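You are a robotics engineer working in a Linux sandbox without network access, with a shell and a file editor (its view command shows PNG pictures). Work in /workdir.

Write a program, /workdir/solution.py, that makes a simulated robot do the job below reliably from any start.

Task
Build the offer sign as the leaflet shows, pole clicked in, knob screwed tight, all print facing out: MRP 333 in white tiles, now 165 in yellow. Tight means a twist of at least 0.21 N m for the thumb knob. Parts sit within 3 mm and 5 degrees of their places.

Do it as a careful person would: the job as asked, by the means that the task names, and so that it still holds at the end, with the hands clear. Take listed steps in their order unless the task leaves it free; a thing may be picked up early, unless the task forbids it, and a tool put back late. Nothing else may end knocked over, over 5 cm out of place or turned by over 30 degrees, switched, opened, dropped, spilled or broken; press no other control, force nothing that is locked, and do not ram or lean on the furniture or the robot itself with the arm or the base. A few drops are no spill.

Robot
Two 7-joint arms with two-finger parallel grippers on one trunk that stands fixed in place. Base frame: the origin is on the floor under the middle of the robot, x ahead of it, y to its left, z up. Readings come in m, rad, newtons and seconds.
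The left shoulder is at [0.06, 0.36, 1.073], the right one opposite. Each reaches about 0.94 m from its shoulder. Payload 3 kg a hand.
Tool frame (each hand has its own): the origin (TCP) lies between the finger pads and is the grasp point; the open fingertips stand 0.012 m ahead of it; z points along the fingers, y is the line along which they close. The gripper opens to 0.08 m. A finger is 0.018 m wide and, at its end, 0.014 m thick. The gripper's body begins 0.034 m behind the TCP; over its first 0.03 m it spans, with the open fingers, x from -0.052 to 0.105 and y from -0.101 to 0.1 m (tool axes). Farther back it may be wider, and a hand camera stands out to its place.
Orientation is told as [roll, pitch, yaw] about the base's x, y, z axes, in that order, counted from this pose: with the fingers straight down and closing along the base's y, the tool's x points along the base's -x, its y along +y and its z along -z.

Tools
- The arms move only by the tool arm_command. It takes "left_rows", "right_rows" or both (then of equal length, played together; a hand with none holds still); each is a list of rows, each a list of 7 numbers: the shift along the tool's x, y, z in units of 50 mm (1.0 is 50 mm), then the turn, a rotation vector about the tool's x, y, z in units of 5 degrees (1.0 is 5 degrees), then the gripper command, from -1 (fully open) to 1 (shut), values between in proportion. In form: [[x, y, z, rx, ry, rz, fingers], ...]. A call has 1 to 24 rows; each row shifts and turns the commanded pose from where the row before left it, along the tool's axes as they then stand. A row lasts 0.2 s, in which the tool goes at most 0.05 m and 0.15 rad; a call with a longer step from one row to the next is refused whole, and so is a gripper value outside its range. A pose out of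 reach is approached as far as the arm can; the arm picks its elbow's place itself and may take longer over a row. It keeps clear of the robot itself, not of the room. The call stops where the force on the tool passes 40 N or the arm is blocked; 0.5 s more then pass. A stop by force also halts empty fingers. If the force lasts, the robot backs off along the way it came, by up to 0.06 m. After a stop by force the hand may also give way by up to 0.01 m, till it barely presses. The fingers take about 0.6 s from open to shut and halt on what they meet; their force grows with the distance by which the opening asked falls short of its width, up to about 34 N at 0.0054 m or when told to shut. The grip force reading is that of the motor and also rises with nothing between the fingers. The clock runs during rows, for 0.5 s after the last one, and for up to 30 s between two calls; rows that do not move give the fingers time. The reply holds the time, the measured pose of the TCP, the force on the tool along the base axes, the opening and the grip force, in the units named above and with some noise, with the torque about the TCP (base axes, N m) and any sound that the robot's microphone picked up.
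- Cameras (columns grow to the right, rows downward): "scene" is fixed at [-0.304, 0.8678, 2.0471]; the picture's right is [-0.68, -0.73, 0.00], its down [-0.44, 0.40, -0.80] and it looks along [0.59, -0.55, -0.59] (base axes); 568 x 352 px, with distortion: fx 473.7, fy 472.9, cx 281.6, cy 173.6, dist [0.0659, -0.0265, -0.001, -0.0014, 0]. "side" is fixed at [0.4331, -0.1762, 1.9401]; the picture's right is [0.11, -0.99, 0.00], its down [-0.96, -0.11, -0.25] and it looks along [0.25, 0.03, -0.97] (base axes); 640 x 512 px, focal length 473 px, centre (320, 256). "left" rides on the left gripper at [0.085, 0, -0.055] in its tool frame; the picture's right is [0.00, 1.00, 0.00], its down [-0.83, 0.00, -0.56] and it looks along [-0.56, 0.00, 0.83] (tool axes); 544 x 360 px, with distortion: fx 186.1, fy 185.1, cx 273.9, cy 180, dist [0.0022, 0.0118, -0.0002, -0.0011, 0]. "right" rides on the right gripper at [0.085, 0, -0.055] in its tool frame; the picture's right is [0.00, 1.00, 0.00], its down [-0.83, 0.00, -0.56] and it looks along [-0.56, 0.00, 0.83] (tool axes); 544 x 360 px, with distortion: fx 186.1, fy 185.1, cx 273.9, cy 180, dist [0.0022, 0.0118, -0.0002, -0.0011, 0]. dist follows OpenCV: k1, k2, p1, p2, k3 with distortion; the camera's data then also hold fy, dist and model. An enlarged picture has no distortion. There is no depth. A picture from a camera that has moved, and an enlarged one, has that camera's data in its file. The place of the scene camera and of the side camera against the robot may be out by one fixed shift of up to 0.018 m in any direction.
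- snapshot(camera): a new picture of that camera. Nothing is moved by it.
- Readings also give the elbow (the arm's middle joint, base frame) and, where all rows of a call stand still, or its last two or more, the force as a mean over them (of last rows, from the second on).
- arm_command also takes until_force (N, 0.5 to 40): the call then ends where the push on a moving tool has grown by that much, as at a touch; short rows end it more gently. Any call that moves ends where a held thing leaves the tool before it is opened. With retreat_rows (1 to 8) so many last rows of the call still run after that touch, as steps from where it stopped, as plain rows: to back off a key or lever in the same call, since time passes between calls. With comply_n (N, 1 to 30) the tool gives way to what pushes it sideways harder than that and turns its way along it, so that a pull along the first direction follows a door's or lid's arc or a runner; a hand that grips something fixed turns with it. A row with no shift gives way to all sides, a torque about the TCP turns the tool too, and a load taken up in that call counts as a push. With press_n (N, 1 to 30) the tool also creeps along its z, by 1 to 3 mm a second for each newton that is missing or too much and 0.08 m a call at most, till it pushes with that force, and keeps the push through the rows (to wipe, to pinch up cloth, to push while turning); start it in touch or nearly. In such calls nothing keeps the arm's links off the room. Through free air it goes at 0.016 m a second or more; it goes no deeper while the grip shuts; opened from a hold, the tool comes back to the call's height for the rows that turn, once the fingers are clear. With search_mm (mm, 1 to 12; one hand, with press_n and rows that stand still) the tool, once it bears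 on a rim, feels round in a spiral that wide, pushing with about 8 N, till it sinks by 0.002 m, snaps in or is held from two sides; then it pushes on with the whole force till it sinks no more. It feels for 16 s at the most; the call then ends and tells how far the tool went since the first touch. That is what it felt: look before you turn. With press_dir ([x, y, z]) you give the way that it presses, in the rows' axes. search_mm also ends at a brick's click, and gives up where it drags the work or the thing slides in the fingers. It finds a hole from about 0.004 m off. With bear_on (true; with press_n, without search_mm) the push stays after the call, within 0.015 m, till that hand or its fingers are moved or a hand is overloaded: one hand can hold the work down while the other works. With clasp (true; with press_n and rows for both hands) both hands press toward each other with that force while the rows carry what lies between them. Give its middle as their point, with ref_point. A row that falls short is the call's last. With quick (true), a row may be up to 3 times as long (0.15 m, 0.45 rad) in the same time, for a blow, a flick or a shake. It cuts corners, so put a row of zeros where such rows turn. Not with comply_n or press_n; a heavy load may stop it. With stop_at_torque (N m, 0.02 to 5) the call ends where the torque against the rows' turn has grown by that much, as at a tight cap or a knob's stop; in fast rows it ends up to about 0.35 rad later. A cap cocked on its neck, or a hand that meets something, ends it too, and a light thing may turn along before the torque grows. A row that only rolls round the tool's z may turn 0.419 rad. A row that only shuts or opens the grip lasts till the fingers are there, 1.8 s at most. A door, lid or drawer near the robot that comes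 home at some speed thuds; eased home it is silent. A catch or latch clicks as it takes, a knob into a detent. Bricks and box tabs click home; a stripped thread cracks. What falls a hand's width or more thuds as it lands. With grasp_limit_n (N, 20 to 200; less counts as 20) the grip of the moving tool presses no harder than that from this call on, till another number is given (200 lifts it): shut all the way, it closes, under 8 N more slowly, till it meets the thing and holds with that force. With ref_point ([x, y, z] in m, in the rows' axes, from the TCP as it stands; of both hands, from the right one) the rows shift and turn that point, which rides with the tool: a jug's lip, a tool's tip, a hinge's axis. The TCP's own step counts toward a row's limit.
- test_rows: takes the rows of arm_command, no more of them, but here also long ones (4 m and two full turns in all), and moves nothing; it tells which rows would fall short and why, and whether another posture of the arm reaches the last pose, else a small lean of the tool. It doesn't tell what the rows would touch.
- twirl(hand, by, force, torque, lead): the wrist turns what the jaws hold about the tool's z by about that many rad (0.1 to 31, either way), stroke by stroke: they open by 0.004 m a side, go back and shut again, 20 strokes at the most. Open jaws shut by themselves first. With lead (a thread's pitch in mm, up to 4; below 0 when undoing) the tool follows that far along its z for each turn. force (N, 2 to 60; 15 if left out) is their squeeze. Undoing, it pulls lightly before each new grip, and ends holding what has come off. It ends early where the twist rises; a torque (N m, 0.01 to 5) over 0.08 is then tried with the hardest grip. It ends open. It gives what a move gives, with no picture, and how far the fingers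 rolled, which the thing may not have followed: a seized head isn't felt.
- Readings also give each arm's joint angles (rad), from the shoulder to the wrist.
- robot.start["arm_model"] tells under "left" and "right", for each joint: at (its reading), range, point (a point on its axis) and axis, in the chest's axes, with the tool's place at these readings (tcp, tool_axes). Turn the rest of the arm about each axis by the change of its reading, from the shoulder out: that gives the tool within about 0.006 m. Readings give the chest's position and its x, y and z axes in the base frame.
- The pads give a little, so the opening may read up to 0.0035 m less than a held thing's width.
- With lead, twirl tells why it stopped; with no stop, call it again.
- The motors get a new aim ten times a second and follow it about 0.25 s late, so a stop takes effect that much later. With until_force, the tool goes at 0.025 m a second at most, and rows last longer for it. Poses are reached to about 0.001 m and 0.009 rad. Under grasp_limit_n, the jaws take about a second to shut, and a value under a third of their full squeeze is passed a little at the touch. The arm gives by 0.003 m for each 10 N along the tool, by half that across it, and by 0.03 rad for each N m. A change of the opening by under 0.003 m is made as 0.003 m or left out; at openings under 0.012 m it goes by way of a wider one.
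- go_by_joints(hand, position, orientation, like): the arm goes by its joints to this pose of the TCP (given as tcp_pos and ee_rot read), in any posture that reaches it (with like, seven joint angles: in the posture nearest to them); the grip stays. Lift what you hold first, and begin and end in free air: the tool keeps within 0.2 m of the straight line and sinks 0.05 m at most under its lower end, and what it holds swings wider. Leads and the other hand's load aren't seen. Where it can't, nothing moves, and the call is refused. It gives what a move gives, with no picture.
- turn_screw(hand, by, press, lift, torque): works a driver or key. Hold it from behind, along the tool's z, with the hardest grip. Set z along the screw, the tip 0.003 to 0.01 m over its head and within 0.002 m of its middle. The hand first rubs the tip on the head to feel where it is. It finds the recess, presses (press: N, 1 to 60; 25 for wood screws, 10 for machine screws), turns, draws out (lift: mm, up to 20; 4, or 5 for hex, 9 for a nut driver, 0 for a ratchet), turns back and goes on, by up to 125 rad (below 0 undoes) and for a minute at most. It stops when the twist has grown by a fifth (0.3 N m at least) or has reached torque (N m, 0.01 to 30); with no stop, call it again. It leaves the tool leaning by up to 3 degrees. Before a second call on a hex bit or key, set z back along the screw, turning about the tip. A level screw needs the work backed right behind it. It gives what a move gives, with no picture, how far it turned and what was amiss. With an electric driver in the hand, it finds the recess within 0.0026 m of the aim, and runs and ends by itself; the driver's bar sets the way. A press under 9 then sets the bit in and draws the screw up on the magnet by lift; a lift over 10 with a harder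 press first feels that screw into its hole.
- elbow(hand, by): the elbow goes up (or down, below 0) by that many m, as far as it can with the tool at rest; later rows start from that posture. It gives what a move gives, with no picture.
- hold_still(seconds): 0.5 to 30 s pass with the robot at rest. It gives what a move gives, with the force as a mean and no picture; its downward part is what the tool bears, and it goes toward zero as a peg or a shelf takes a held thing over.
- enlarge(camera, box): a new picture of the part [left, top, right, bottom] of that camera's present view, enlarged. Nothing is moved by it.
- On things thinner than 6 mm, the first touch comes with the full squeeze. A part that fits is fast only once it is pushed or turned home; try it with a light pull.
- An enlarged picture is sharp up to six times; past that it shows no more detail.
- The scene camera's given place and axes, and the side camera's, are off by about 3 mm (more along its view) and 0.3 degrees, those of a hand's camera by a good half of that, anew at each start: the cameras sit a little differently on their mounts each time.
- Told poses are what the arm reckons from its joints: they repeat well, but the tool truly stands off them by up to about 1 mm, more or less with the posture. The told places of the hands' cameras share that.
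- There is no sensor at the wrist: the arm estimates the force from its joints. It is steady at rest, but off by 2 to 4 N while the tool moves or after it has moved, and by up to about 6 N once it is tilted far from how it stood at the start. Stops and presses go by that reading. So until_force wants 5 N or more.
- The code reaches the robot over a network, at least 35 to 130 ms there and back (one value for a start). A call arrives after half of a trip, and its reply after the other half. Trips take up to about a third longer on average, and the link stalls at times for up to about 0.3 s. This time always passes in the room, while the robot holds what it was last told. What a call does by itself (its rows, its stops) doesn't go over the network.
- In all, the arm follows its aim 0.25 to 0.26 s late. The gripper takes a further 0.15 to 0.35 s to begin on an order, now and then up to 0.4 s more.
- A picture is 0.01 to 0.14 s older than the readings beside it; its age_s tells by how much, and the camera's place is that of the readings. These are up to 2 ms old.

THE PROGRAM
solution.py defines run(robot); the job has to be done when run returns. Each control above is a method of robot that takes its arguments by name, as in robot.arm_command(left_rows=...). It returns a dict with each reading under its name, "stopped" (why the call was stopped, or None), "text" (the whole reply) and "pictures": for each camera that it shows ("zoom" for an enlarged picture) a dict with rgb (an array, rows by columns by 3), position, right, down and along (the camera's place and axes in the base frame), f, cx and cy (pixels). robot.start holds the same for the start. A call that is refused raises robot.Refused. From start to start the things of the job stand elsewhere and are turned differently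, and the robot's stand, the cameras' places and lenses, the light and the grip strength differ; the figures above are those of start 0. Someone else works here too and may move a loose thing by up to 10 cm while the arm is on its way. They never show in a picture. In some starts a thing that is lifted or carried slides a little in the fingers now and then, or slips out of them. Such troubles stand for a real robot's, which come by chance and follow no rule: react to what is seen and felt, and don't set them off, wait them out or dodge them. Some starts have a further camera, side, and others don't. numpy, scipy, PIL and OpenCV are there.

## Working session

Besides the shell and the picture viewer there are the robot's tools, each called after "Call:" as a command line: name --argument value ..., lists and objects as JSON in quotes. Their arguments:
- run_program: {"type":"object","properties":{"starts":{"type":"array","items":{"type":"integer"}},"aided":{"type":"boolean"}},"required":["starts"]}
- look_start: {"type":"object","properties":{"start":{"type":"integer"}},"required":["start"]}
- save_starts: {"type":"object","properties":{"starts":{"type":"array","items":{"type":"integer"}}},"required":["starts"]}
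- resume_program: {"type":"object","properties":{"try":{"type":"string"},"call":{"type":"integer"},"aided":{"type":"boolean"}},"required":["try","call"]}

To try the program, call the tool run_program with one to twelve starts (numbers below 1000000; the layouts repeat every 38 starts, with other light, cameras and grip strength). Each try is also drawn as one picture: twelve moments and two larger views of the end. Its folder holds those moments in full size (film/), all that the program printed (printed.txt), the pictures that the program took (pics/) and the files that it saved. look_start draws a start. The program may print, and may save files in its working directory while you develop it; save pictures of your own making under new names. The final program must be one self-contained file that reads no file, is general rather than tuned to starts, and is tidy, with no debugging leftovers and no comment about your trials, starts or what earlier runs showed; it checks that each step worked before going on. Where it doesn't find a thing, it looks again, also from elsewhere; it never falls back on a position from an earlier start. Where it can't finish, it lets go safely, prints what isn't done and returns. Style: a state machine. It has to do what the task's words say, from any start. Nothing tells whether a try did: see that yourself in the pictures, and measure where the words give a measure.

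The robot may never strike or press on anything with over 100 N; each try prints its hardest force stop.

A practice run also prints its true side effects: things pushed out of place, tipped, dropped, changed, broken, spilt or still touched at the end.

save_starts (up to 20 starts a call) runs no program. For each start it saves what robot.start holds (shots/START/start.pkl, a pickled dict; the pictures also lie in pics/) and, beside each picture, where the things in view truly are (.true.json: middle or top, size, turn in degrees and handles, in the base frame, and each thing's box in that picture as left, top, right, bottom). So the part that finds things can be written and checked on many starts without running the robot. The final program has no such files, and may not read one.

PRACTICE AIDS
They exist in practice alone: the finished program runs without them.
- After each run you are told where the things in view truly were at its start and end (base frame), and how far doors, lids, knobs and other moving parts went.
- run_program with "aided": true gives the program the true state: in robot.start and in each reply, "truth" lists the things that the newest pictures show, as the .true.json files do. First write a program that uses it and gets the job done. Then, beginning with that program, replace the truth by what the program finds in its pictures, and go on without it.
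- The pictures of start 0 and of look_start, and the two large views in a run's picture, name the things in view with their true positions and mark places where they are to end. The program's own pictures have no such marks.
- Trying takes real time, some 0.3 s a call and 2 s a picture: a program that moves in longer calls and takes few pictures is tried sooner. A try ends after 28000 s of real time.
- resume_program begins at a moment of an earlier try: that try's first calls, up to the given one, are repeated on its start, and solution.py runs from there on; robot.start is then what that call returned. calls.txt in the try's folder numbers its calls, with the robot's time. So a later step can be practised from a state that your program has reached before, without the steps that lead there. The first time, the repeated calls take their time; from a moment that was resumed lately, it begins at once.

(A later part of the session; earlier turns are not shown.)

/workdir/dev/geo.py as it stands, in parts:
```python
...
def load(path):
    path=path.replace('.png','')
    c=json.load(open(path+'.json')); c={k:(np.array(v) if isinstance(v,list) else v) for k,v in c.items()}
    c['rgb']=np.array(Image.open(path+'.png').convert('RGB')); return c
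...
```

```bash
cd /workdir && cat src/70_eyes.py
```

```text
# ---------------------------------------------------------------------------
# Looking: where to stand, how to find a thing, and how to measure it.
# ---------------------------------------------------------------------------

HINT = 0.16
SURVEY_STANDS = [(0.52, 0.25), (0.47, 0.36), (0.5, 0.17)]
# How far a thing may stand off its believed pose: mm along, and degrees about, the base axes.
SWAY = {FOOT: ((4, 4, 0.5), (0, 0, 2)), POLE: ((4, 4, 0.7), (0.7, 0.7, 2)), FRAME: ((4, 4, 3), (2, 2, 2)),
        KNOB: ((4, 4, 0.6), (0, 0, 4)), RACK: ((4, 4, 0.5), (0, 0, 1.5)), HOLDER: ((4, 4, 0.5), (0, 0, 1.5)),
        **{shape: ((3, 3, 1), (1, 1, 1.5)) for shape in CARDS}}


def shows(thing, match, expected=True):
    """Whether a match is good enough.  A large part has many faint edges, and a tumbled one many look-alikes."""
    if thing.shape.size > 0.1:
        return match.score > (0.28 if expected else 0.36)
    tumbled = thing.fallen and not (thing.shape is KNOB and abs(match.pose[2, 2]) > 0.99)
    return match.score > (0.33 if expected else 0.5 if tumbled else 0.42)


class Eyes:
    """Keeps the world up to date with what the hands' cameras see."""

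    def __init__(self, world):
        self.world, self.arms = world, world.arms

    def park(self, arm):
        """Takes an arm to its rest, and there into its usual posture if it has lost that."""
        def off_rest():
            return arm.wrist(arm.rest)[0] - arm.wrist(arm.aim)[0]

        for goal in (nudged(arm.aim, off_rest()), arm.rest):
            if arm.contorted():
                with suppress(NoWay):
                    arm.go(*self.world.route(arm, goal))
                if np.linalg.norm(off_rest()) < 0.15:
                    arm.unwind()
        if distance(arm.pose, arm.rest) > 0.02:
            arm.go(*self.world.route(arm, arm.rest))

    def travel(self, arm, goal):
        """Takes an arm to a pose, with the other one out of the way."""
        self.park(self.world.other(arm))
        if arm.contorted() and not self.world.load_of(arm):
            self.park(arm)
        arm.go(*self.world.route(arm, goal))

    def stands(self, arms, points, span, slant, yaw, floor, blockers, seen=()):
        """Arms and poses from which a camera shows the points, with the hand above the floor; the best first."""
        world, stands = self.world, []
        target = (points.min(axis=0) + points.max(axis=0)) / 2
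        for arm, extra, more_slant, more_yaw in product(arms, (0, 0.06, 0.12), (0, -12, 12, 24), (0, 25, -25, 50, -50)):
            pose = arm.viewpoint(target, span + extra, (slant + more_slant) * DEG, (yaw + more_yaw) * DEG)
            if arm.reaches(pose, 0.015) and world.lowest(arm, pose) > floor:
                eye = arm.camera(pose)[:3, 3]
                covered = np.any([shape.hides(place, eye, points) for shape, place in blockers], axis=0).mean()
                alike = sum(np.linalg.norm(unit(view.eye - target) - unit(eye - target)) < 0.35 for view in seen)
                cost = (2 * covered + alike + 4 * extra + abs(more_slant) / 100 + abs(more_yaw) / 200
                        + 0.4 * distance(arm.pose, pose) + 0.5 * bool(world.load_of(arm)))
                stands.append((cost, arm, pose))
        return [stand[1:] for stand in sorted(stands, key=lambda stand: stand[0])]

    def stand_over(self, points, span, slant=32, yaw=0, floor=0.0, hidden=(), seen=()):
        """Brings a camera to where it shows the points well, and otherwise than the views seen.  Gives its arm."""
        world = self.world
        for arm, pose in self.stands(self.arms, points, span, slant, yaw, floor, world.bodies(*hidden), seen):
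            if world.room(arm, pose, max(arm.gap, arm.opening)) > SAFE_GAP - MM:
                self.travel(arm, pose)
                return arm
        raise NoWay("no camera can be brought there")

    def view_of(self, thing):
        """A view of a thing from close by, and of a card's face.  If need be, a camera is brought there."""
        def shows_well(arm):
            sight = carry(invert(thing.pose), arm.camera()[:3, 3]) - thing.shape.middle
            edge_on = thing.shape in CARDS and abs(unit(sight)[1]) < 0.35
            return np.linalg.norm(sight) < 0.4 and arm.faces(thing.corners) and not edge_on

        ready = sorted(filter(shows_well, self.arms), key=lambda arm: distance(arm.camera(), thing.pose))
        arm = ready[0] if ready else self.stand_over(thing.corners, 0.14 + thing.shape.size, 45, hidden=[thing])
        return self.look_past(arm, thing.corners, 0.02)

    def look_past(self, arm, points, margin):
        """A view of the points, in which the other hand may stand."""
        view, other = arm.look_at(points, margin), self.world.other(arm)
        view.blockers += [(finger_shape(round(other.gap / MM)), other.pose), (HAND, other.pose)]
        return view

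    def side_view(self, holder, seat):
        """The other camera's view of a held part over its seat, set right by the seat's base; or None.

        A part can slide only between the pads, so the view is taken along the line on which the fingers close."""
        world = self.world
        arm, part, base = world.other(holder), world.load_of(holder), seat.base
        across = holder.pose[:3, 1] * np.sign(holder.pose[:3, 1] @ (1, -arm.handedness, 0))
        yaw = float(np.clip(math.atan2(across[1], across[0]) / DEG, -65, 65))
        points = np.vstack([part.edges_near(seat.mouth, 0.2 if part is world.pole else 0.08), base.edges_near(seat.mouth, 0.04)])
        blockers = world.bodies(part) + world.arm_bodies(holder, holder.pose, holder.gap)
        stands = [pose for _, pose in self.stands([arm], points, 0.27, 60, yaw, 0.0, blockers)]
        for pose in islice((pose for pose in stands if world.leeway(arm, pose, arm.gap) > SAFE_GAP - MM), 3):
            with suppress(NoWay):
                arm.go(*world.route(arm, pose))
                view = self.look_past(arm, points, 0.02)
                freedom = np.hstack([freedoms(view.camera, (4, 4, 0.5)), freedoms(rotation=(0.5, 0.5, 0.7))])
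                match = self.match(base, [view], freedom, seat.mouth)
                if shows(base, match):
                    view.camera = nudged(view.camera, seat.mouth - carry(match.pose @ invert(base.pose), seat.mouth))
                    return view
        return None

    def sway(self, thing, share=1.0):
        move, rotation = SWAY[thing.shape]
        if thing is self.world.frame and self.world.knob.fast:
            move, rotation = (4, 4, 1.5), (0.5, 0.5, 2)
        return freedoms(np.eye(4), move, rotation) * share

    def match(self, thing, views, freedom, pivot=None):
        world = self.world
        parts = world.family(thing) if thing is world.rack else [thing]
        return fit(world.whole(thing) if parts[1:] else thing.shape, thing.pose, views, freedom, world.bodies(*parts), pivot)

    def measure(self, thing, views, freedom):
        """Fits a thing's pose to the views; gives whether it showed in them."""
        match = self.match(thing, views, freedom)
        if shows(thing, match):
            thing.pose = match.pose
        return shows(thing, match)

    def hidden(self, thing, views):
        return exposure(thing.shape, thing.pose, views, self.world.bodies(thing))[0] < 0.3

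    def require(self, thing, views, freedom):
        """Measures a thing, unless others hide it.  If it does not show, it or what it sits in has to be looked for."""
        if self.measure(thing, views, freedom):
            thing.misses = 0
        elif not self.hidden(thing, views):
            thing.misses += 1
            if thing.misses % 2 or not thing.fast:
                if thing.misses % 2 == 0 and thing.seat:
                    thing.lose()
                thing.root.sure = False
                raise Setback(f"the {thing.name} is not where it was")
        if thing.fallen and thing.shape in CARDS:
            pose = oriented(thing.shape, thing.pose, views, self.world.bodies(thing))
            if angle_between(pose, thing.pose) > 1:
                thing.attach(None, pose)
                raise Setback(f"the {thing.name} is the other way round")

    def observe(self, arm, thing, share=1.0):
        freedom = self.sway(thing, share)
        if thing.shape in CARDS and abs(arm.pose[:3, 1] @ thing.pose[:3, 1]) > 0.7:
            freedom = freedoms(thing.pose, (0.8, 3, 0.6), (1, 0.4, 1.5)) * share
        self.require(thing, [arm.look_at(thing.corners)], freedom)

    def observe_load(self, arm, views):
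        """Measures how a part sits between the fingers.  The more it seems to have swung, the clearer that has to show.

        The disc may also have rolled, if it is held by its rim.
        A view from the side has the last word on how far to its left or right the part is."""
        part, tool = self.world.load_of(arm), arm.pose
        fit_from = partial(fit, part.shape, views=views, others=self.world.bodies(part), pivot=tool[:3, 3])
        play, skew = 2.5 if views[1:] else 0.8, 0.15 if arm.grip.width < 5 * MM else 0.6
        if part.shape is DISC and arm.grip.width > DISC.size:
            rolled = [turned_about(part.pose, (0, 0, 55 * MM), part.pose[:3, 1] * angle * DEG) for angle in range(-30, 31, 5)]
            freedom = np.hstack([freedoms(tool, (2, 0.6, 2), (0, 2, 0)), freedoms(part.pose, rotation=(0, 3, 0))])
            part.pose = max((fit_from(pose, freedom=freedom) for pose in rolled), key=lambda match: match.score).pose
        match = fit_from(part.pose, freedom=freedoms(tool, (play, 0.6, play), (skew, 1.2, skew)))
        best = match.score
        for angle in sorted(range(-84, 85, 7), key=abs):
            if abs(angle) <= 21 or best < 0.45:
                slid = fit_from(tool @ turn(EY, angle * DEG) @ part.offset, freedom=freedoms(tool, (7, 0.7, 7), (skew, 4, skew)))
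                credit = slid.score - 0.04 - abs(angle) / 400
                if credit > best:
                    match, best = slid, credit
        if not shows(part, match):
            raise Setback(f"the {part.name} does not show in the hand")
        part.pose = match.pose
        for view in views[1:]:
            match = fit_from(part.pose, views=[view], freedom=freedoms(view.camera, (2.5, 1.5, 0)))
            if match.score > 0.4:
                part.pose = nudged(part.pose, view.camera[:3, 0] * (view.camera[:3, 0] @ (match.pose - part.pose)[:3, 3]))

    def centre_on_stud(self, views):
        """The stud has some play in the frame's hole, so the knob's seat is taken to be where the stud shows."""
        frame = self.world.frame
        pole = frame.pose @ invert(at(FRAME_ON_POLE))
        match = fit(STUD, pole, views, freedoms(move=(1.5, 1.5, 1)), self.world.bodies(self.world.pole))
        if match.score > 0.4:
            frame.pose = nudged(frame.pose, (match.pose - pole)[:3, 3] * (1, 1, 0))

    def find(self, thing, spots, views):
        """The best match round the spots for a thing with all that sits in it."""
        world = self.world
        levels = (TABLE_TOP,) if thing in (world.rack, world.holder, world.foot) else LEVELS
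        return find(world.whole(thing), ways_to_rest(thing.shape, thing.fallen), [spot[:2] for spot in spots], views,
                    world.bodies(*world.family(thing)), levels)

    def survey(self):
        """Finds the rack, by it the station, and roughly the other large things."""
        world = self.world
        for x, y in SURVEY_STANDS:
            views = []
            for arm in self.arms:
                arm.go(shift(x, arm.handedness * y, 1.17) @ turn(EY, -15 * DEG) @ DOWN)
                views += [arm.look_at([(ahead, arm.handedness * (y + aside), 0.93) for ahead in (0.55, 0.9)
                                       for aside in band], 0) for band in ((-0.3, 0.03), (-0.03, 0.3))]
            rack = self.find(world.rack, list(product(np.arange(0.5, 0.9, CELL), np.arange(0, 0.56, CELL))), views)
            if rack.score > 1.5 * HINT:
                break
        else:
            raise Setback("the tile rack is nowhere to be seen")
        world.station.pose = world.rack.pose = rack.pose
        spots = world.table_spots(np.arange(0.2, 0.93, CELL), np.arange(-0.06, 0.27, CELL))
        for thing in (world.holder, world.foot, world.frame):
            match = self.find(thing, spots, views)
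            if match.score > HINT:
                thing.pose = match.pose

    def glimpse(self, thing, target, slant, yaw):
        """Looks from afar round a point of the table, and gives the best match."""
        world = self.world
        whole, floor = world.whole(thing), self.floor_over(thing)
        spots = np.array([(target[0] + x, target[1] + y, HOLDER_TOP) for x, y in product((-CELL, 0, CELL), repeat=2)])
        arm = self.stand_over(spots + 0.015 * EZ, 0.27, slant, yaw, floor, world.family(thing))
        view = arm.look_at(np.vstack([spots, spots + whole.size * EZ]), 0.03 + whole.size / 3)
        return self.find(thing, spots, [view.without(world.bodies(thing), thing.shape) if thing.fallen else view])

    def floor_over(self, thing):
        """A height above which a hand cannot touch the thing, wherever it stands."""
        return FOOT_TOP + self.world.whole(thing).corners[:, 2].max() + 0.012

    def confirm(self, thing, pose, slant, yaw):
        """Looks closely at where a thing seems to be.  Gives whether it is there."""
        world = self.world
        family, whole = world.family(thing), world.whole(thing)
        corners = carry(pose, whole.corners)
        arm = self.stand_over(corners, 0.13 + 0.7 * whole.size, slant, yaw, self.floor_over(thing), family)
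        match = self.find(thing, [carry(pose, thing.shape.middle)], [arm.look_at(corners, 0.025)])
        if match.score > HINT:
            view = arm.look_at(carry(match.pose, whole.corners))
            match = fit(whole, match.pose, [view], self.sway(thing), world.bodies(*family))
            if shows(thing, match, expected=bool(family[1:]) and near(match.pose, thing.pose, 6 * MM, 3 * DEG)):
                thing.pose, thing.sure = match.pose, True
        return thing.sure

    def look_for(self, thing, target, slant, yaw):
        """Gives whether a thing is found round a point.  If it is gone from where it just was, it is near."""
        with suppress(NoWay):
            for _ in range(2):
                match = self.glimpse(thing, target, slant, yaw)
                if match.score > HINT and (
                        self.examine(thing, match.pose) if thing.fallen else self.confirm(thing, match.pose, slant, yaw)):
                    return True
                if match.score < 2 * HINT:
                    break
                target = carry(match.pose, thing.shape.middle)
        return False

    def views_round(self, thing, points, span, margin):
        """Views of the points from up to three sides."""
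        views = []
        for slant, yaw in ((14, 0), (38, 45), (38, -45)):
            with suppress(NoWay):
                arm = self.stand_over(points, span, slant, yaw, self.floor_over(thing), [thing], views)
                views.append(arm.look_at(points, margin))
        return views

    def examine(self, part, pose):
        """Looks closely and from several sides at where a fallen part seems to be.  Gives whether it is there."""
        shape, others = part.shape, self.world.bodies(part)
        views = self.views_round(part, carry(pose, shape.corners), 0.13 + 0.7 * shape.size, 0.025)
        poses = varied(shape, carry(pose, [shape.middle]), pose[None, :3, :3], 12000, 15 * MM, self.world.chance)
        for pose, score in tumble(shape, poses, views, others, self.world.chance)[:1] if views else ():
            match = fit(shape, pose, views, slack(shape, pose) / 2, others)
            if score > 2 * HINT and shows(part, match, expected=False) and not part.doubtful(match.pose):
                part.pose, part.sure = laid_flat(shape, match.pose), True
        return part.sure

    def look_round(self, part, target):
        """Gives whether a fallen part is found round a point: first from afar, then closely where it seems to be."""
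        shape, others, tried = part.shape, self.world.bodies(part), []
        area = [(target[0] + x, target[1] + y, HOLDER_TOP + 0.015) for x, y in product((-0.1, 0, 0.1), repeat=2)]
        views = self.views_round(part, np.array([target, *area]), 0.3, 0.06 + shape.size / 3)
        if views:
            for pose, score in tumble(shape, scatter(shape, target, 0.18, views, others, self.world.chance), views, others, self.world.chance):
                middle = carry(pose, shape.middle)
                fresh = all(np.linalg.norm(middle - each) > 0.03 for each in tried) and not part.doubtful(pose)
                if fresh and score > 1.3 * HINT and len(tried) < 3:
                    tried.append(middle)
                    if self.examine(part, pose):
                        return True
        return False

    def look_in(self, part, seat):
        """Gives whether a part that was lost sits in this seat."""
        world = self.world
        with world.supposing():
            part.attach(seat.base, seat.offsets[0], seat)
            there = self.measure(part, [self.view_of(part)], freedoms(move=(2, 2, 6), rotation=(2, 2, 2)))
            offset = part.offset
        if there:
            part.attach(seat.base, offset, seat)
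        return there

    def hunt(self, thing, most=None):
        """Looks for a thing round where it was, and then all over the table, from several sides."""
        world = self.world
        for arm in self.arms:
            lack = self.floor_over(thing) - world.lowest(arm, arm.pose)
            if lack > 0:
                with suppress(NoWay):
                    arm.go(*world.route(arm, arm.within_reach(raised(arm.pose, lack))))
        hint = thing.middle if thing.known else carry(world.station.pose, (0.7, 0.05, 0))
        by_nearness = partial(sorted, key=lambda spot: np.linalg.norm(spot - hint))
        table = by_nearness(world.table_spots(np.arange(-0.18, 0.95, 0.22), (-0.02, 0.18)))
        sides = ((30, 0), (10, 0), (26, 45), (26, -45))
        looks = [(self.look_for, hint, *side) for side in sides if thing.known]
        if thing.fallen:
            areas = by_nearness(world.table_spots(np.arange(-0.2, 0.9, 0.26), [0.04]))
            looks, sides = [(self.look_round, hint), *looks[:2], *((self.look_round, area) for area in areas)], sides[:2]
        looks += [(self.look_for, spot, *side) for spots in (table[:5], table[5:]) for side in sides for spot in spots]
        return any(look(thing, *where) for look, *where in looks[:most])

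    def read_tiles(self, slant):
        """Reads the digits of the tiles in the rack."""
        world = self.world
        tiles = [tile for tile in world.tiles if tile.base is world.rack]
        arm = self.stand_over(np.vstack([tile.corners for tile in tiles]), 0.22, slant, hidden=world.family(world.rack))
        for shape in TILES:
            row = [tile for tile in tiles if tile.shape is shape]
            view = arm.look_at(np.vstack([tile.corners for tile in row]))
            for tile in row:
                match = self.match(tile, [view], self.sway(tile, 0.6))
                if shows(tile, match):
                    tile.digit = read_digit(shape, match.pose, view) or tile.digit
```

```bash
cd /workdir && cat mont.py; python3 mont.py v/m.png 3 1 runs/054_start287/pics/0{48,52,53,57,60,61,64,67,79,80,83,96}_zoom.png; for n in 048 052 053 057 060 061 064 067 079 080 083 096; do python3 -c "
import json,sys
d=json.load(open('runs/054_start287/pics/${n}_zoom.json'));print('$n',{k:(v if not isinstance(v,list) else [round(x,3) for x in v]) for k,v in d.items() if k in('camera','position','along','f','time')})"; done
```

```text
import sys,pickle,numpy as np
from PIL import Image,ImageDraw
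def mont(ims,cols,out,labels=None,size=None):
    ims=[Image.fromarray(i) if isinstance(i,np.ndarray) else (Image.open(i).convert('RGB') if isinstance(i,str) else i) for i in ims]
    if size: ims=[i.resize((int(i.width*size),int(i.height*size)),Image.LANCZOS) for i in ims]
    w=max(i.width for i in ims);h=max(i.height for i in ims)
    rows=(len(ims)+cols-1)//cols
    M=Image.new('RGB',(w*cols,h*rows))
    for k,i in enumerate(ims):
        M.paste(i,(k%cols*w,k//cols*h))
        if labels: ImageDraw.Draw(M).text((k%cols*w+3,k//cols*h+3),str(labels[k]),fill=(255,255,0))
    M.save(out)
if __name__=='__main__':
    import os
    out=sys.argv[1];cols=int(sys.argv[2]);size=float(sys.argv[3])
    mont(sys.argv[4:],cols,out,[os.path.basename(a) for a in sys.argv[4:]],size)
048 {'position': [0.426, -0.466, 1.134], 'along': [0.7, -0.0, -0.715], 'f': 407.0}
052 {'position': [0.522, -0.438, 1.003], 'along': [0.753, 0.353, -0.555], 'f': 598.6}
053 {'position': [0.522, -0.438, 1.004], 'along': [0.754, 0.353, -0.555], 'f': 1105.8}
057 {'position': [0.686, -0.431, 1.157], 'along': [0.485, -0.225, -0.845], 'f': 317.6}
060 {'position': [0.705, -0.387, 1.065], 'along': [0.698, -0.002, -0.717], 'f': 851.1}
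061 {'position': [0.705, -0.387, 1.066], 'along': [0.698, -0.002, -0.717], 'f': 1107.4}
064 {'position': [0.614, -0.444, 1.159], 'along': [0.562, 0.001, -0.827], 'f': 626.1}
067 {'position': [0.614, -0.445, 1.116], 'along': [0.568, 0.009, -0.823], 'f': 412.6}
079 {'position': [0.713, -0.162, 1.153], 'along': [-0.009, 0.559, -0.829], 'f': 309.0}
080 {'position': [0.713, -0.162, 1.153], 'along': [-0.009, 0.559, -0.829], 'f': 463.4}
083 {'position': [0.542, 0.116, 1.089], 'along': [0.657, -0.75, -0.068], 'f': 336.9}
096 {'position': [0.711, -0.162, 1.155], 'along': [-0.014, 0.57, -0.822], 'f': 304.9}
```

View /workdir/v/m.png

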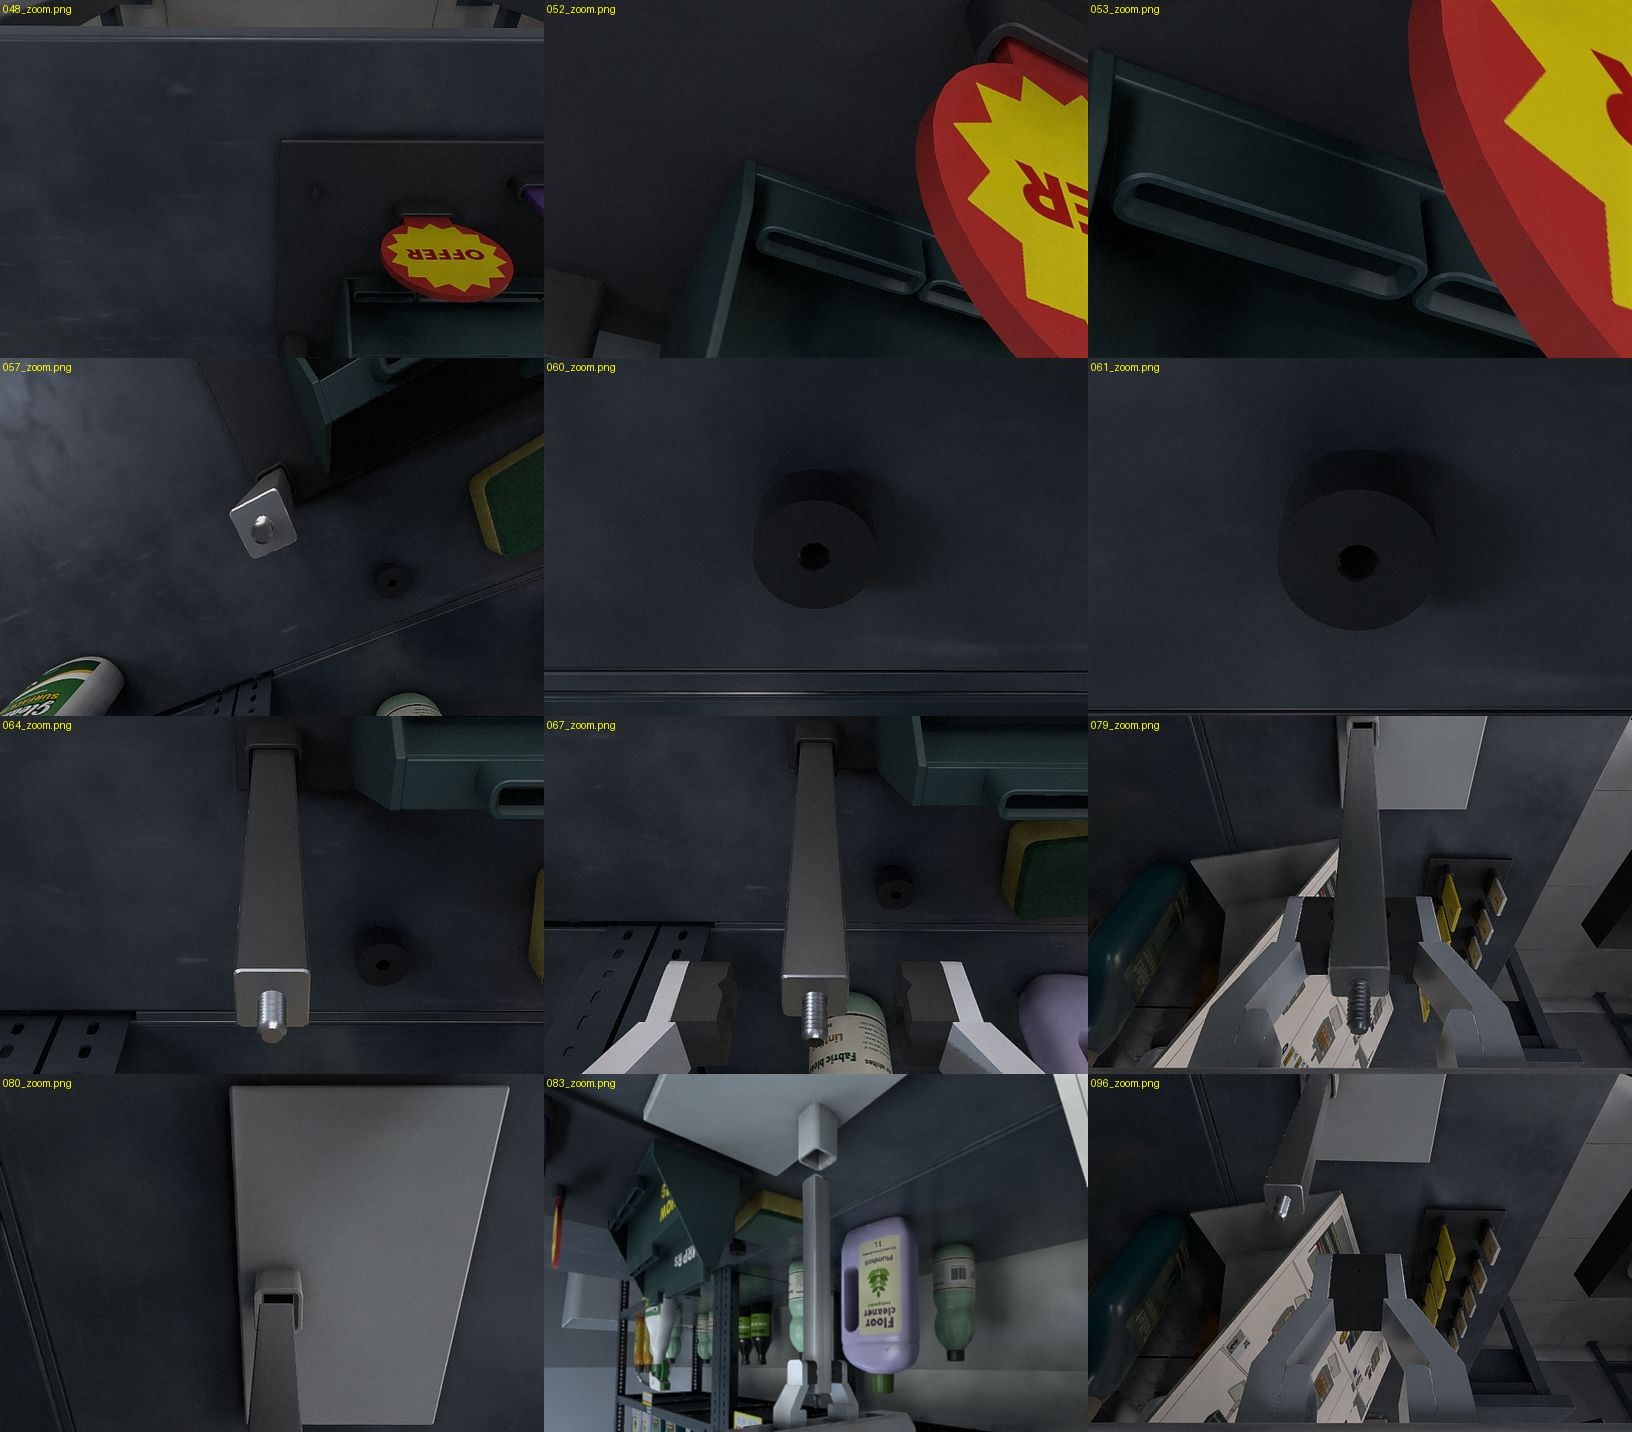

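```bash
cd /workdir && cat dev/trace.py; cat mkres.py; cat dev/state.py; cat src/60_world.py | sed -n 1,215p
```

```text
import time as _time, pickle as _pickle
from PIL import Image
np.set_printoptions(precision=1,suppress=True,linewidth=200)
_log=open('log.txt','w'); _S={'calls':0,'truth':[],'time':0,'n':0,'t0':_time.time()}
def log(*a): print(*a,file=_log,flush=True)
def ps(T): return '[%.1f %.1f %.1f] h%.1f t%.1f'%(*T[:3,3]/MM,heading_of(T)/DEG,tilt_of(T)/DEG)
def snap(name,views,items,gain=1.5):
    ims=[]
    for view in views:
        im=np.clip(view.rgb*float(gain),0,255).astype(np.uint8).copy()
        for shape,pose in items:
            p,t=shape.outline(pose,view.eye); s=view.sees(p,items)
            for u in view.project(p[s])[0]: cv2.circle(im,(int(round(u[0]*16)),int(round(u[1]*16))),10,(255,60,255),-1,cv2.LINE_AA,4)
        ims.append(cv2.resize(im,(544,358)) if im.shape[:2]!=(358,544) else im)
    _S['n']+=1; f=f'o{_S["n"]:03d}_{name.replace(" ","_")}.jpg'; Image.fromarray(np.hstack(ims)).save(f,quality=85); return f[:4]
_call=Arm.call
def call(self,control,**k):
    _S['calls']+=1; r=_call(self,control,**k); _S['time']=r.get('time',_S['time'])
    if r.get('truth'): _S['truth']=r['truth']
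    extra=[l for l in r.get('text','').split('\n') if l.startswith(('heard','stopped','fingers rolled'))]
    _S['text']=[l for l in r.get('text','').split('\n') if not l.startswith(('left_','right_','time','chest'))]
    if 'left_joint angles' in r: _S['q']={h:r[h+'_joint angles'] for h in('left','right')}
    extra=[l.replace('the force on the tool changed by as much as was asked','touch')[:60] for l in extra]
    if extra: log('      ',self.side,control,'#%d'%_S['calls'],extra,r.get(self.side+'_wrist_force'),r.get(self.side+'_finger_gap'))
    return r
Arm.call=call
def truth_error(thing,pose):
    key={'foot':'sign foot','pole':'sign pole','frame':'sign frame','knob':'thumb knob','disc':'offer disc','tile rack':'tile holder','parts holder':'sign parts holder'}.get(thing.name,thing.name).split()
    m=carry(pose,thing.shape.middle); c=[t for t in _S['truth'] if all(k in t['name'] for k in key) and 'centre' in t]
    if not c: return ''
    t=min(c,key=lambda t:np.linalg.norm(m-t['centre'])); return ' err %s h%.0f tilt%s'%((m-t['centre'])/MM,wrapped(heading_of(pose)-(t.get('yaw',0)+90)*DEG)/DEG,t.get('tilt'))
_fit=fit
def fit(*a,**k):
    _S['fit']=_fit(*a,**k); _S.setdefault('scores',[]).append(_S['fit'].score); return _S['fit']
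_measure=Eyes.measure
def measure(self,thing,views,freedom):
    before=thing.pose; ok=_measure(self,thing,views,freedom); m=_S['fit']
    f=snap(thing.name,views,[(thing.shape,m.pose)])
    log('     ',f,'fit',thing.name,'%.2f'%m.score,'moved',(carry(m.pose,thing.shape.middle)-carry(before,thing.shape.middle))/MM,'%.1fdeg'%(angle_between(before,m.pose)/DEG),truth_error(thing,m.pose),'' if ok else 'FAILED'); return ok
Eyes.measure=measure
_observe_load=Eyes.observe_load
def observe_load(self,arm,views):
    thing=self.world.load_of(arm); before=thing.pose; _S['scores']=[]
    try: _observe_load(self,arm,views)
    finally:
        f=snap('held '+thing.name,views,[thing.body]); sc=_S['scores']
        log('     ',f,'held',thing.name,len(views),'%.2f/%.2f/%.2f'%(sc[0],max(sc[1:-1]),sc[-1]),'moved',(thing.middle-carry(before,thing.shape.middle))/MM,'%.1fdeg'%(angle_between(before,thing.pose)/DEG),truth_error(thing,thing.pose))
_stud=Eyes.centre_on_stud
def centre_on_stud(self,views):
    before=self.world.frame.pose; _stud(self,views); m=_S['fit']
    log('     ',snap('stud',views,[(STUD,m.pose)]),'stud %.2f'%m.score,(m.pose-before@invert(at(FRAME_ON_POLE)))[:3,3]/MM)
Eyes.centre_on_stud=centre_on_stud
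_side=Eyes.side_view
def side_view(self,holder,seat):
    v=_side(self,holder,seat); a=self.world.other(holder)
    if v is None: log('      NO SIDE VIEW %.2f'%_S['fit'].score); return v
    f=snap('side '+seat.base.name,[v],[seat.base.body]); d=seat.mouth-v.eye
    log('     ',f,'side %.2f'%_S['fit'].score,'bias',(v.eye-a.camera()[:3,3])/MM,'span %.0f slant %.0f yaw %.0f'%(np.linalg.norm(d)/MM,math.degrees(math.acos(-unit(d)[2])),math.degrees(math.atan2(d[1],d[0])))); return v
Eyes.side_view=side_view
Eyes.observe_load=observe_load
_press=Arm.press
def press(self,force,**k):
    z=self.pose[:3,3].copy(); _press(self,force,**k); log('      press',force,k,(self.pose[:3,3]-z)/MM,_S['text'])
Arm.press=press
_go=Arm.go
def go(self,*goals,**k):
    try: _go(self,*goals,**k)
    except Setback:
        g=goals[-1]; log('      go failed',self.side,g[:3,3]/MM,'miss',(self.pose[:3,3]-g[:3,3])/MM,'%.1fdeg'%(angle_between(self.pose,g)/DEG),'spare %.0f twist %.0f swing'%(self.spare_reach(g)/MM,self.twist(g)/DEG),swing_of(g)/DEG,'q',np.round(_S['q'][self.side],2).tolist()); raise
Arm.go=go
_find=Eyes.find
def find_(self,thing,spots,views):
    t0=_time.time(); m=_find(self,thing,spots,views)
    if thing.shape in(KNOB,*CARDS,POLE):
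        _S['nf']=_S.get('nf',0)+1; w=self.world
        _pickle.dump({'name':thing.name,'spots':spots,'views':[(v.rgb,v.camera,v.focal,v.centre+.5,v.white,v.blockers[0][1]) for v in views],'others':[(t.name,t.pose) for t in w.things if t.known and t not in w.family(thing)],'truth':_S['truth']},open('find%02d.pkl'%_S['nf'],'wb'))
    if m.pose is None: log('      find',thing.name,'nothing'); return m
    f=snap('find '+thing.name,views[-2:],[(self.world.whole(thing),m.pose)])
    log('     ',f,'find',thing.name,'%.2f'%m.score,ps(m.pose),truth_error(thing,m.pose),'%.0fs'%(_time.time()-t0)); return m
Eyes.find=find_
_look_for=Eyes.look_for
def look_for(self,thing,*a):
    ok=_look_for(self,thing,*a)
    if ok or _S['fit'].score>.25: log('      look_for',thing.name,ok,'%.2f'%_S['fit'].score,truth_error(thing,_S['fit'].pose))
    return ok
Eyes.look_for=look_for
def _traced(name):
    inner=getattr(Job,name)
    def outer(self,*a):
        note=''
        if name=='approach':
            m=self.move; z=(m.part.pose@m.grip.pose)[:3,2]; note='%s %s %s lean %.0f cost %.2f -> %s'%(m.arm.side,m.part.name,m.part.digit or '',math.degrees(math.acos(min(1,-z[2]))),m.cost,m.seat.base.name if m.seat else 'FISH')+(' MAKESHIFT at %s y%s z%s w%.0f put lean %.0f'%(m.grip.pose[:3,3]/MM,m.grip.pose[:3,1],m.grip.pose[:3,2],m.grip.width/MM,math.degrees(math.acos(min(1,-(m.seat.goal(m.offset)@m.grip.pose)[2,2]))) if m.seat else 0) if m.grip.cost>2 else '')
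        if name=='search': note=a[0].name
        if name=='drag': note=self.pull/MM
        if name not in('choose','secure','plan_move'): log('#%d %.0fs/%.0fs'%(_S['calls'],_S['time'],_time.time()-_S['t0']),name,note)
        if name=='choose':
            _S['saves']=_S.get('saves',{}); _S['saves'][_S['calls']]=1; save(self,'state%04d.pkl'%_S['calls'])
        try: r=inner(self,*a)
        except Setback as e: log('   SETBACK',e,'height %.1f'%(self.height()/MM) if name=='insert' else ''); raise
        except Exception: log('   CRASH',__import__('traceback').format_exc()); raise
        if name=='grasp': log('      gap %.1f'%(self.move.arm.gap/MM))
        if name in('insert','start_knob'): log('      height %.1f'%(self.height()/MM),self.move.arm.force)
        if name=='read_tiles': log('      ',[t.digit for t in self.world.tiles])
        if name=='verify': p=self.world.occupant(self.step.seat); a,b,c=p.seat.misfit(p.offset); log('      misfit %.1f %.1f %.1f'%(a/MM,b/MM,c/DEG))
        return r
    outer.__name__=name; setattr(Job,name,outer)
for _n in 'calibrate choose survey search read_tiles plan_pull plan_move approach grasp drag carry align insert start_knob click release lay_down secure tighten press_home verify inspect recover give_up finish'.split():
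    if hasattr(Job,_n): _traced(_n)
_tumble=tumble
def tumble(shape,poses,views,others,chance):
    t0=_time.time(); ms=_tumble(shape,poses,views,others,chance); thing=_S['sought']; w=_S['world']; _S['nt']=_S.get('nt',0)+1
    _pickle.dump({'name':thing.name,'digit':thing.digit,'far':len(poses)>20000,'target':_S['target'],'first':poses[0],'views':[(v.rgb,v.camera,v.focal,v.centre+.5,v.white,v.blockers[0][1]) for v in views],'others':[(t.name,t.pose) for t in w.things if t.known and t is not thing],'truth':_S['truth']},open('tum%02d.pkl'%_S['nt'],'wb'))
    if not ms: log('      tumble nothing'); return ms
    f=snap('tumble '+thing.name,views,[(shape,ms[0].pose)])
    log('     ',f,'tum%02d'%_S['nt'],'far' if len(poses)>20000 else 'close',len(views),' '.join('%.2f'%m.score for m in ms[:4]),'at',carry(ms[0].pose,shape.middle)/MM,'y',ms[0].pose[:3,1],'z',ms[0].pose[:3,2],truth_error(thing,ms[0].pose),'%.0fs'%(_time.time()-t0)); return ms
_examine=Eyes.examine
def examine(self,part,pose):
    _S.update(sought=part,world=self.world,target=carry(pose,part.shape.middle)); return _examine(self,part,pose)
Eyes.examine=examine
_look_round=Eyes.look_round
def look_round(self,part,target):
    _S.update(sought=part,world=self.world,target=target); ok=_look_round(self,part,target)
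    log('      look_round',ok,'%.2f'%_S['fit'].score,truth_error(part,part.pose) if ok else ''); return ok
Eyes.look_round=look_round
_replan=Job.replan
def replan(self):
    r=_replan(self); log('      replan',r,self.move.seat and self.move.seat.base.name,'cost %.2f'%self.move.cost); return r
Job.replan=replan
def save(job,f):
    w=job.world; seats=[s.seat for s in job.steps]
    if any(w.load_of(a) for a in job.arms): return
    code=lambda s:None if s is None else seats.index(s) if s in seats else (w.things.index(s.base),s.offsets[0],s.entry/MM,s.tip/MM)
    _pickle.dump({'things':[dict(vars(t),shape=None,base=w.things.index(t.base) if t.base else None,seat=code(t.seat)) for t in w.things],
      'arms':[{k:v for k,v in vars(a).items() if k not in('robot','grip')} for a in job.arms],'job':{k:getattr(job,k) for k in('foot_placed','knob_sought','drags')}},open(f,'wb'))
def restore(job,f):
    d=_pickle.load(open(f,'rb')); w=job.world; seats=[s.seat for s in job.steps]
    for t,v in zip(w.things,d['things']):
        s=v['seat']; vars(t).update(v,shape=t.shape,base=None if v['base'] is None else w.things[v['base']],seat=None if s is None else seats[s] if isinstance(s,int) else Seat(w.things[s[0]],t.shape,*s[1:]))
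    for a,v in zip(job.arms,d['arms']): vars(a).update(v)
    vars(job).update(d['job']); return job
def resume(robot,start,f,call):
    robot.start=_pickle.load(open(f'/workdir/shots/{start%38}/start.pkl','rb')); job=restore(Job(robot),f); job.calibrate=job.choose; _S['calls']=call; return job
_route0=World.route
def route0(self,arm,goal):
    way=_route0(self,arm,goal)
    if self.load_of(arm): log('      way',[(carry(invert(self.station.pose),p[:3,3])/MM).round(0).astype(int).tolist() for p in [arm.aim,*way]])
    return way
World.route=route0
"""python3 mkres.py RUN:CALL:STEPS ... [dev/extras...]: builds solution.py to resume at any of these and stop once STEPS steps are done"""
import sys,subprocess
cases=[(r,int(c),int(n)) for r,c,n in (a.split(':') for a in sys.argv[1:] if ':' in a)]
open('/workdir/dev/_r.py','w').write(f'''
def run(robot):
    def off(case):
        d=_pickle.load(open('/workdir/runs/%s/state%04d.pkl'%case[:2],'rb'))
        return sum(np.linalg.norm(a['pose'][:3,3]-robot.start[a['side']+'_tcp_pos']) for a in d['arms'])
    name,call,n=min({cases},key=off)
    job=resume(robot,int(name.split("start")[1].split("_")[0]),'/workdir/runs/%s/state%04d.pkl'%(name,call),call)
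    inner=job.choose
    def choose():
        return None if n<11 and sum(map(job.done,job.steps))>=n else inner()
    job.choose=job.calibrate=choose; job.run()
''')
subprocess.run(['python3','build.py','dev/trace.py',*[a for a in sys.argv[1:] if ':' not in a],'dev/_r.py'])
exec(open('/workdir/dev/core.py').read())
class _R:
    Refused=Exception
    def __init__(s,start): s.start=pickle.load(open(f'/workdir/shots/{start%38}/start.pkl','rb'))
_t=open('/workdir/dev/trace.py').read(); import pickle as _pickle; exec(_t[_t.index('def restore'):_t.index('def resume')])
def job_at(run,call):
    return restore(Job(_R(int(run.split('start')[1]))),f'/workdir/runs/{run}/state{call:04d}.pkl')
def view_of(run,n,arm,gap=80):
    v=loadv(f'/workdir/runs/{run}/pics/{n:03d}_zoom',invert(arm.told_mount)@arm.mount,white=arm.white)
    v.tool=v.camera@invert(arm.mount); v.blockers=[(finger_shape(gap),v.tool)]; return v


# ---------------------------------------------------------------------------
# The world as it is believed to be, and free ways through it.
# ---------------------------------------------------------------------------

SAFE_GAP, LOAD_GAP, ARM_GAP, FOREARM_RADIUS = 14 * MM, 20 * MM, 45 * MM, 0.06
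MOST_LEGS = 400


class Thing:
    """Something that stands on its own, sits in a seat of another thing, or is held by an arm."""

    def __init__(self, name, shape):
        self.name, self.shape = name, shape
        self.base = self.seat = self.offset = self.digit = None
        self.sure = self.fast = self.fallen = False
        self.misses, self.sightings = 0, []

    @property
    def root(self):
        return self.base.root if isinstance(self.base, Thing) else self

    @property
    def known(self):
        return self.root.offset is not None

    @property
    def pose(self):
        return self.offset if self.base is None else self.base.pose @ self.offset

    @pose.setter
    def pose(self, pose):
        self.offset = pose if self.base is None else invert(self.base.pose) @ pose

    @property
    def body(self):
        return self.shape, self.pose

    @property
    def corners(self):
        return carry(self.pose, self.shape.corners)

    @property
    def middle(self):
        return carry(self.pose, self.shape.middle)

    @property
    def lift(self):
        """How far it has to be drawn straight up to come free."""
        return (self.seat.entry if self.seat else SLOT_DEPTH * MM if self.shape in CARDS else 8 * MM) + 5 * MM

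    def edges_near(self, point, reach):
        """A few points of those edges that are within reach of the point."""
        points = carry(self.pose, self.shape.points)
        return points[thinned(np.flatnonzero(np.linalg.norm(points - point, axis=1) < reach), 30)]

    def doubtful(self, pose):
        """Whether it has seemed to lie there again and again, and could never be picked up."""
        return sum(np.linalg.norm(carry(pose, self.shape.middle) - each) < 0.015 for each in self.sightings) >= 3

    def attach(self, base, offset, seat=None):
        self.base, self.offset, self.seat = base, offset, seat
        self.sure, self.fast = True, False

    def lose(self):
        """Keeps the pose only as a hint of where to look."""
        self.attach(None, self.pose)
        self.sure, self.fallen = False, True


class Seat:
    """A place on a base for a part of one shape, whose tip enters it so many mm above its end."""

    def __init__(self, base, shape, offset, entry, tip=(0, 0, 0)):
        self.base, self.shape, self.entry, self.tip = base, shape, entry * MM, np.array(tip) * MM
        self.offsets = [offset @ spin for spin in spins_of(shape)]

    @property
    def mouth(self):
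        return carry(self.base.pose, carry(self.offsets[0], self.tip) + self.entry * EZ)

    def goal(self, offset):
        """Where the part is to end; a tilt of the base counts only for the place of the mouth."""
        return righted(self.base.pose, self.mouth) @ offset

    def nearest(self, offset):
        return min(self.offsets, key=lambda each: angle_between(each, offset))

    def misfit(self, offset):
        """How far a part with this offset stands beside its seat, above it, and tilted or turned in it."""
        error = invert(self.nearest(offset)) @ offset
        move = carry(error, self.shape.middle) - self.shape.middle
        angle = tilt_of(error) if self.shape is KNOB else angle_between(np.eye(4), error)
        return math.hypot(*move[:2]), move[2], angle


class World:
    def __init__(self, arms):
        self.arms, self.chance = arms, np.random.default_rng(0)
        self.station, self.rack = Thing("station", STATION), Thing("tile rack", RACK)
        self.holder, self.foot = Thing("parts holder", HOLDER), Thing("foot", FOOT)
        self.pole, self.frame, self.knob = Thing("pole", POLE), Thing("frame", FRAME), Thing("knob", KNOB)
        self.plate, self.disc = Thing("name plate", PLATE), Thing("disc", DISC)
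        self.tiles = [Thing("white tile", WHITE_TILE) for _ in RACK_WHITE]
        self.tiles += [Thing("yellow tile", YELLOW_TILE) for _ in RACK_YELLOW]
        self.things = [self.station, self.rack, self.holder, self.foot, self.pole, self.frame, self.knob,
                       self.plate, self.disc, *self.tiles]
        stored = [(tile, self.rack, place) for tile, place in zip(self.tiles, RACK_WHITE + RACK_YELLOW)]
        stored += [(self.plate, self.holder, HOLDER_PLATE), (self.disc, self.holder, HOLDER_DISC),
                   (self.pole, self.holder, HOLDER_POLE)]
        for part, base, place in stored:
            part.attach(base, at(place), Seat(base, part.shape, at(place), SOCKET_DEPTH if part is self.pole else SLOT_DEPTH))

    def bare_place(self, shape, pose):
        """A place on the table, as a seat."""
        return Seat(self.station, shape, invert(self.station.pose) @ pose, 0.0)

    def clear_for(self, part, pose, *but):
        """Whether a part at this pose would stand clear of the other things."""
        return clearance([(part.shape, pose)], self.bodies(part, *but), 5 * MM) == 5 * MM

    def set_in(self, part, seat, offset):
        if seat.base is self.station:
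            part.attach(None, seat.goal(offset))
            part.fallen = True
        else:
            part.attach(seat.base, seat.offsets[0] if part is self.pole else offset, seat)

    def true_up(self):
        """Takes each part to sit true in its seat.  The foot follows what was last seen of the frame on it."""
        if self.frame.root is self.foot:
            place = carry(self.frame.pose, np.array(KNOB_ON_FRAME) * MM)
            self.foot.pose = standing((*place[:2], self.foot.pose[2, 3]), heading_of(self.frame.pose))
        for thing in self.things:
            if thing.seat:
                thing.offset = thing.seat.nearest(thing.offset)

    @contextmanager
    def supposing(self):
        """Undoes, on leaving, all that was changed in the world."""
        saved = [dict(vars(thing)) for thing in self.things]
        try:
            yield
        finally:
            for thing, state in zip(self.things, saved):
                vars(thing).update(state)

    def occupant(self, seat):
        return next((thing for thing in self.things if thing.seat is seat), None)

    def load_of(self, arm):
        return next((thing for thing in self.things if thing.base is arm), None)

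    def other(self, arm):
        return next(other for other in self.arms if other is not arm)

    def family(self, root):
        return [thing for thing in self.things if thing.root is root]

    def whole(self, root):
        """The shape of a thing together with all that sits in it."""
        shape = Shape()
        for thing in self.family(root):
            pose, link = np.eye(4), thing
            while link is not root:
                pose, link = link.offset @ pose, link.base
            shape.add(thing.shape, pose)
        return shape

    def bodies(self, *but):
        return [thing.body for thing in self.things if thing.known and thing not in but]

    def table_spots(self, rights, backs):
        """Points of the table top, given in m to the right of and behind the middle of the station."""
        return carry(self.station.pose, [(right, back, 0.0) for right, back in product(rights, backs)])

    def arm_bodies(self, arm, pose, opening, *but):
        load = self.load_of(arm)
        bodies = [(finger_shape(round(opening / MM)), pose), (HAND, pose)]
        return bodies + ([(load.shape, pose @ load.offset)] if load and load not in but else [])

    def lowest(self, arm, pose):
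        return min(carry(place, shape.corners)[:, 2].min() for shape, place in self.arm_bodies(arm, pose, arm.gap))

    def room(self, arm, pose, opening, *but, most=SAFE_GAP):
        """The least clearance of the arm and its load at a pose, as far as it is under most."""
        obstacles = self.bodies(self.load_of(arm), *but)
        forearm = arm.forearm(pose)
        least = min([shape.nearest(place, forearm, most + FOREARM_RADIUS) - FOREARM_RADIUS
                     for shape, place in obstacles], default=most)
        return clearance(self.arm_bodies(arm, pose, opening, *but), obstacles, least)

    def leeway(self, arm, pose, opening, most=SAFE_GAP):
        """Like room, but the other arm counts too, and has to be given a wider berth."""
        other = self.other(arm)
        hands = self.arm_bodies(arm, pose, opening), self.arm_bodies(other, other.pose, other.gap)
        forearms = arm.forearm(pose), other.forearm(other.pose)
        apart = min(ARM_GAP, np.linalg.norm(forearms[0][:, None] - forearms[1], axis=2).min() - 2 * FOREARM_RADIUS)
        for hand, forearm in zip(hands, forearms[::-1]):
            for shape, place in hand:
                apart = shape.nearest(place, forearm, apart + FOREARM_RADIUS) - FOREARM_RADIUS
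        return min(self.room(arm, pose, opening, most=most), clearance(*hands, apart) + most - ARM_GAP)

    def risk(self, points):
        """How bad it would be if a part fell from each of these points.

        From higher up it scatters wider, and it is lost beyond the table's edge, out of reach, or under the sign."""
        _, back, height = np.moveaxis(carry(invert(self.station.pose), points), -1, 0)
        losses = [(1.0, back - TABLE_FRONT * MM), (0.7, 0.22 - back)]
        if self.frame.root is self.foot:
            losses.append((0.4, np.linalg.norm((points - self.foot.middle)[..., :2], axis=-1) - 0.05))
        return height + sum(odds * (1 - np.tanh(margin / (0.015 + 0.6 * height))) / 2 for odds, margin in losses)

    def route(self, arm, goal):
```

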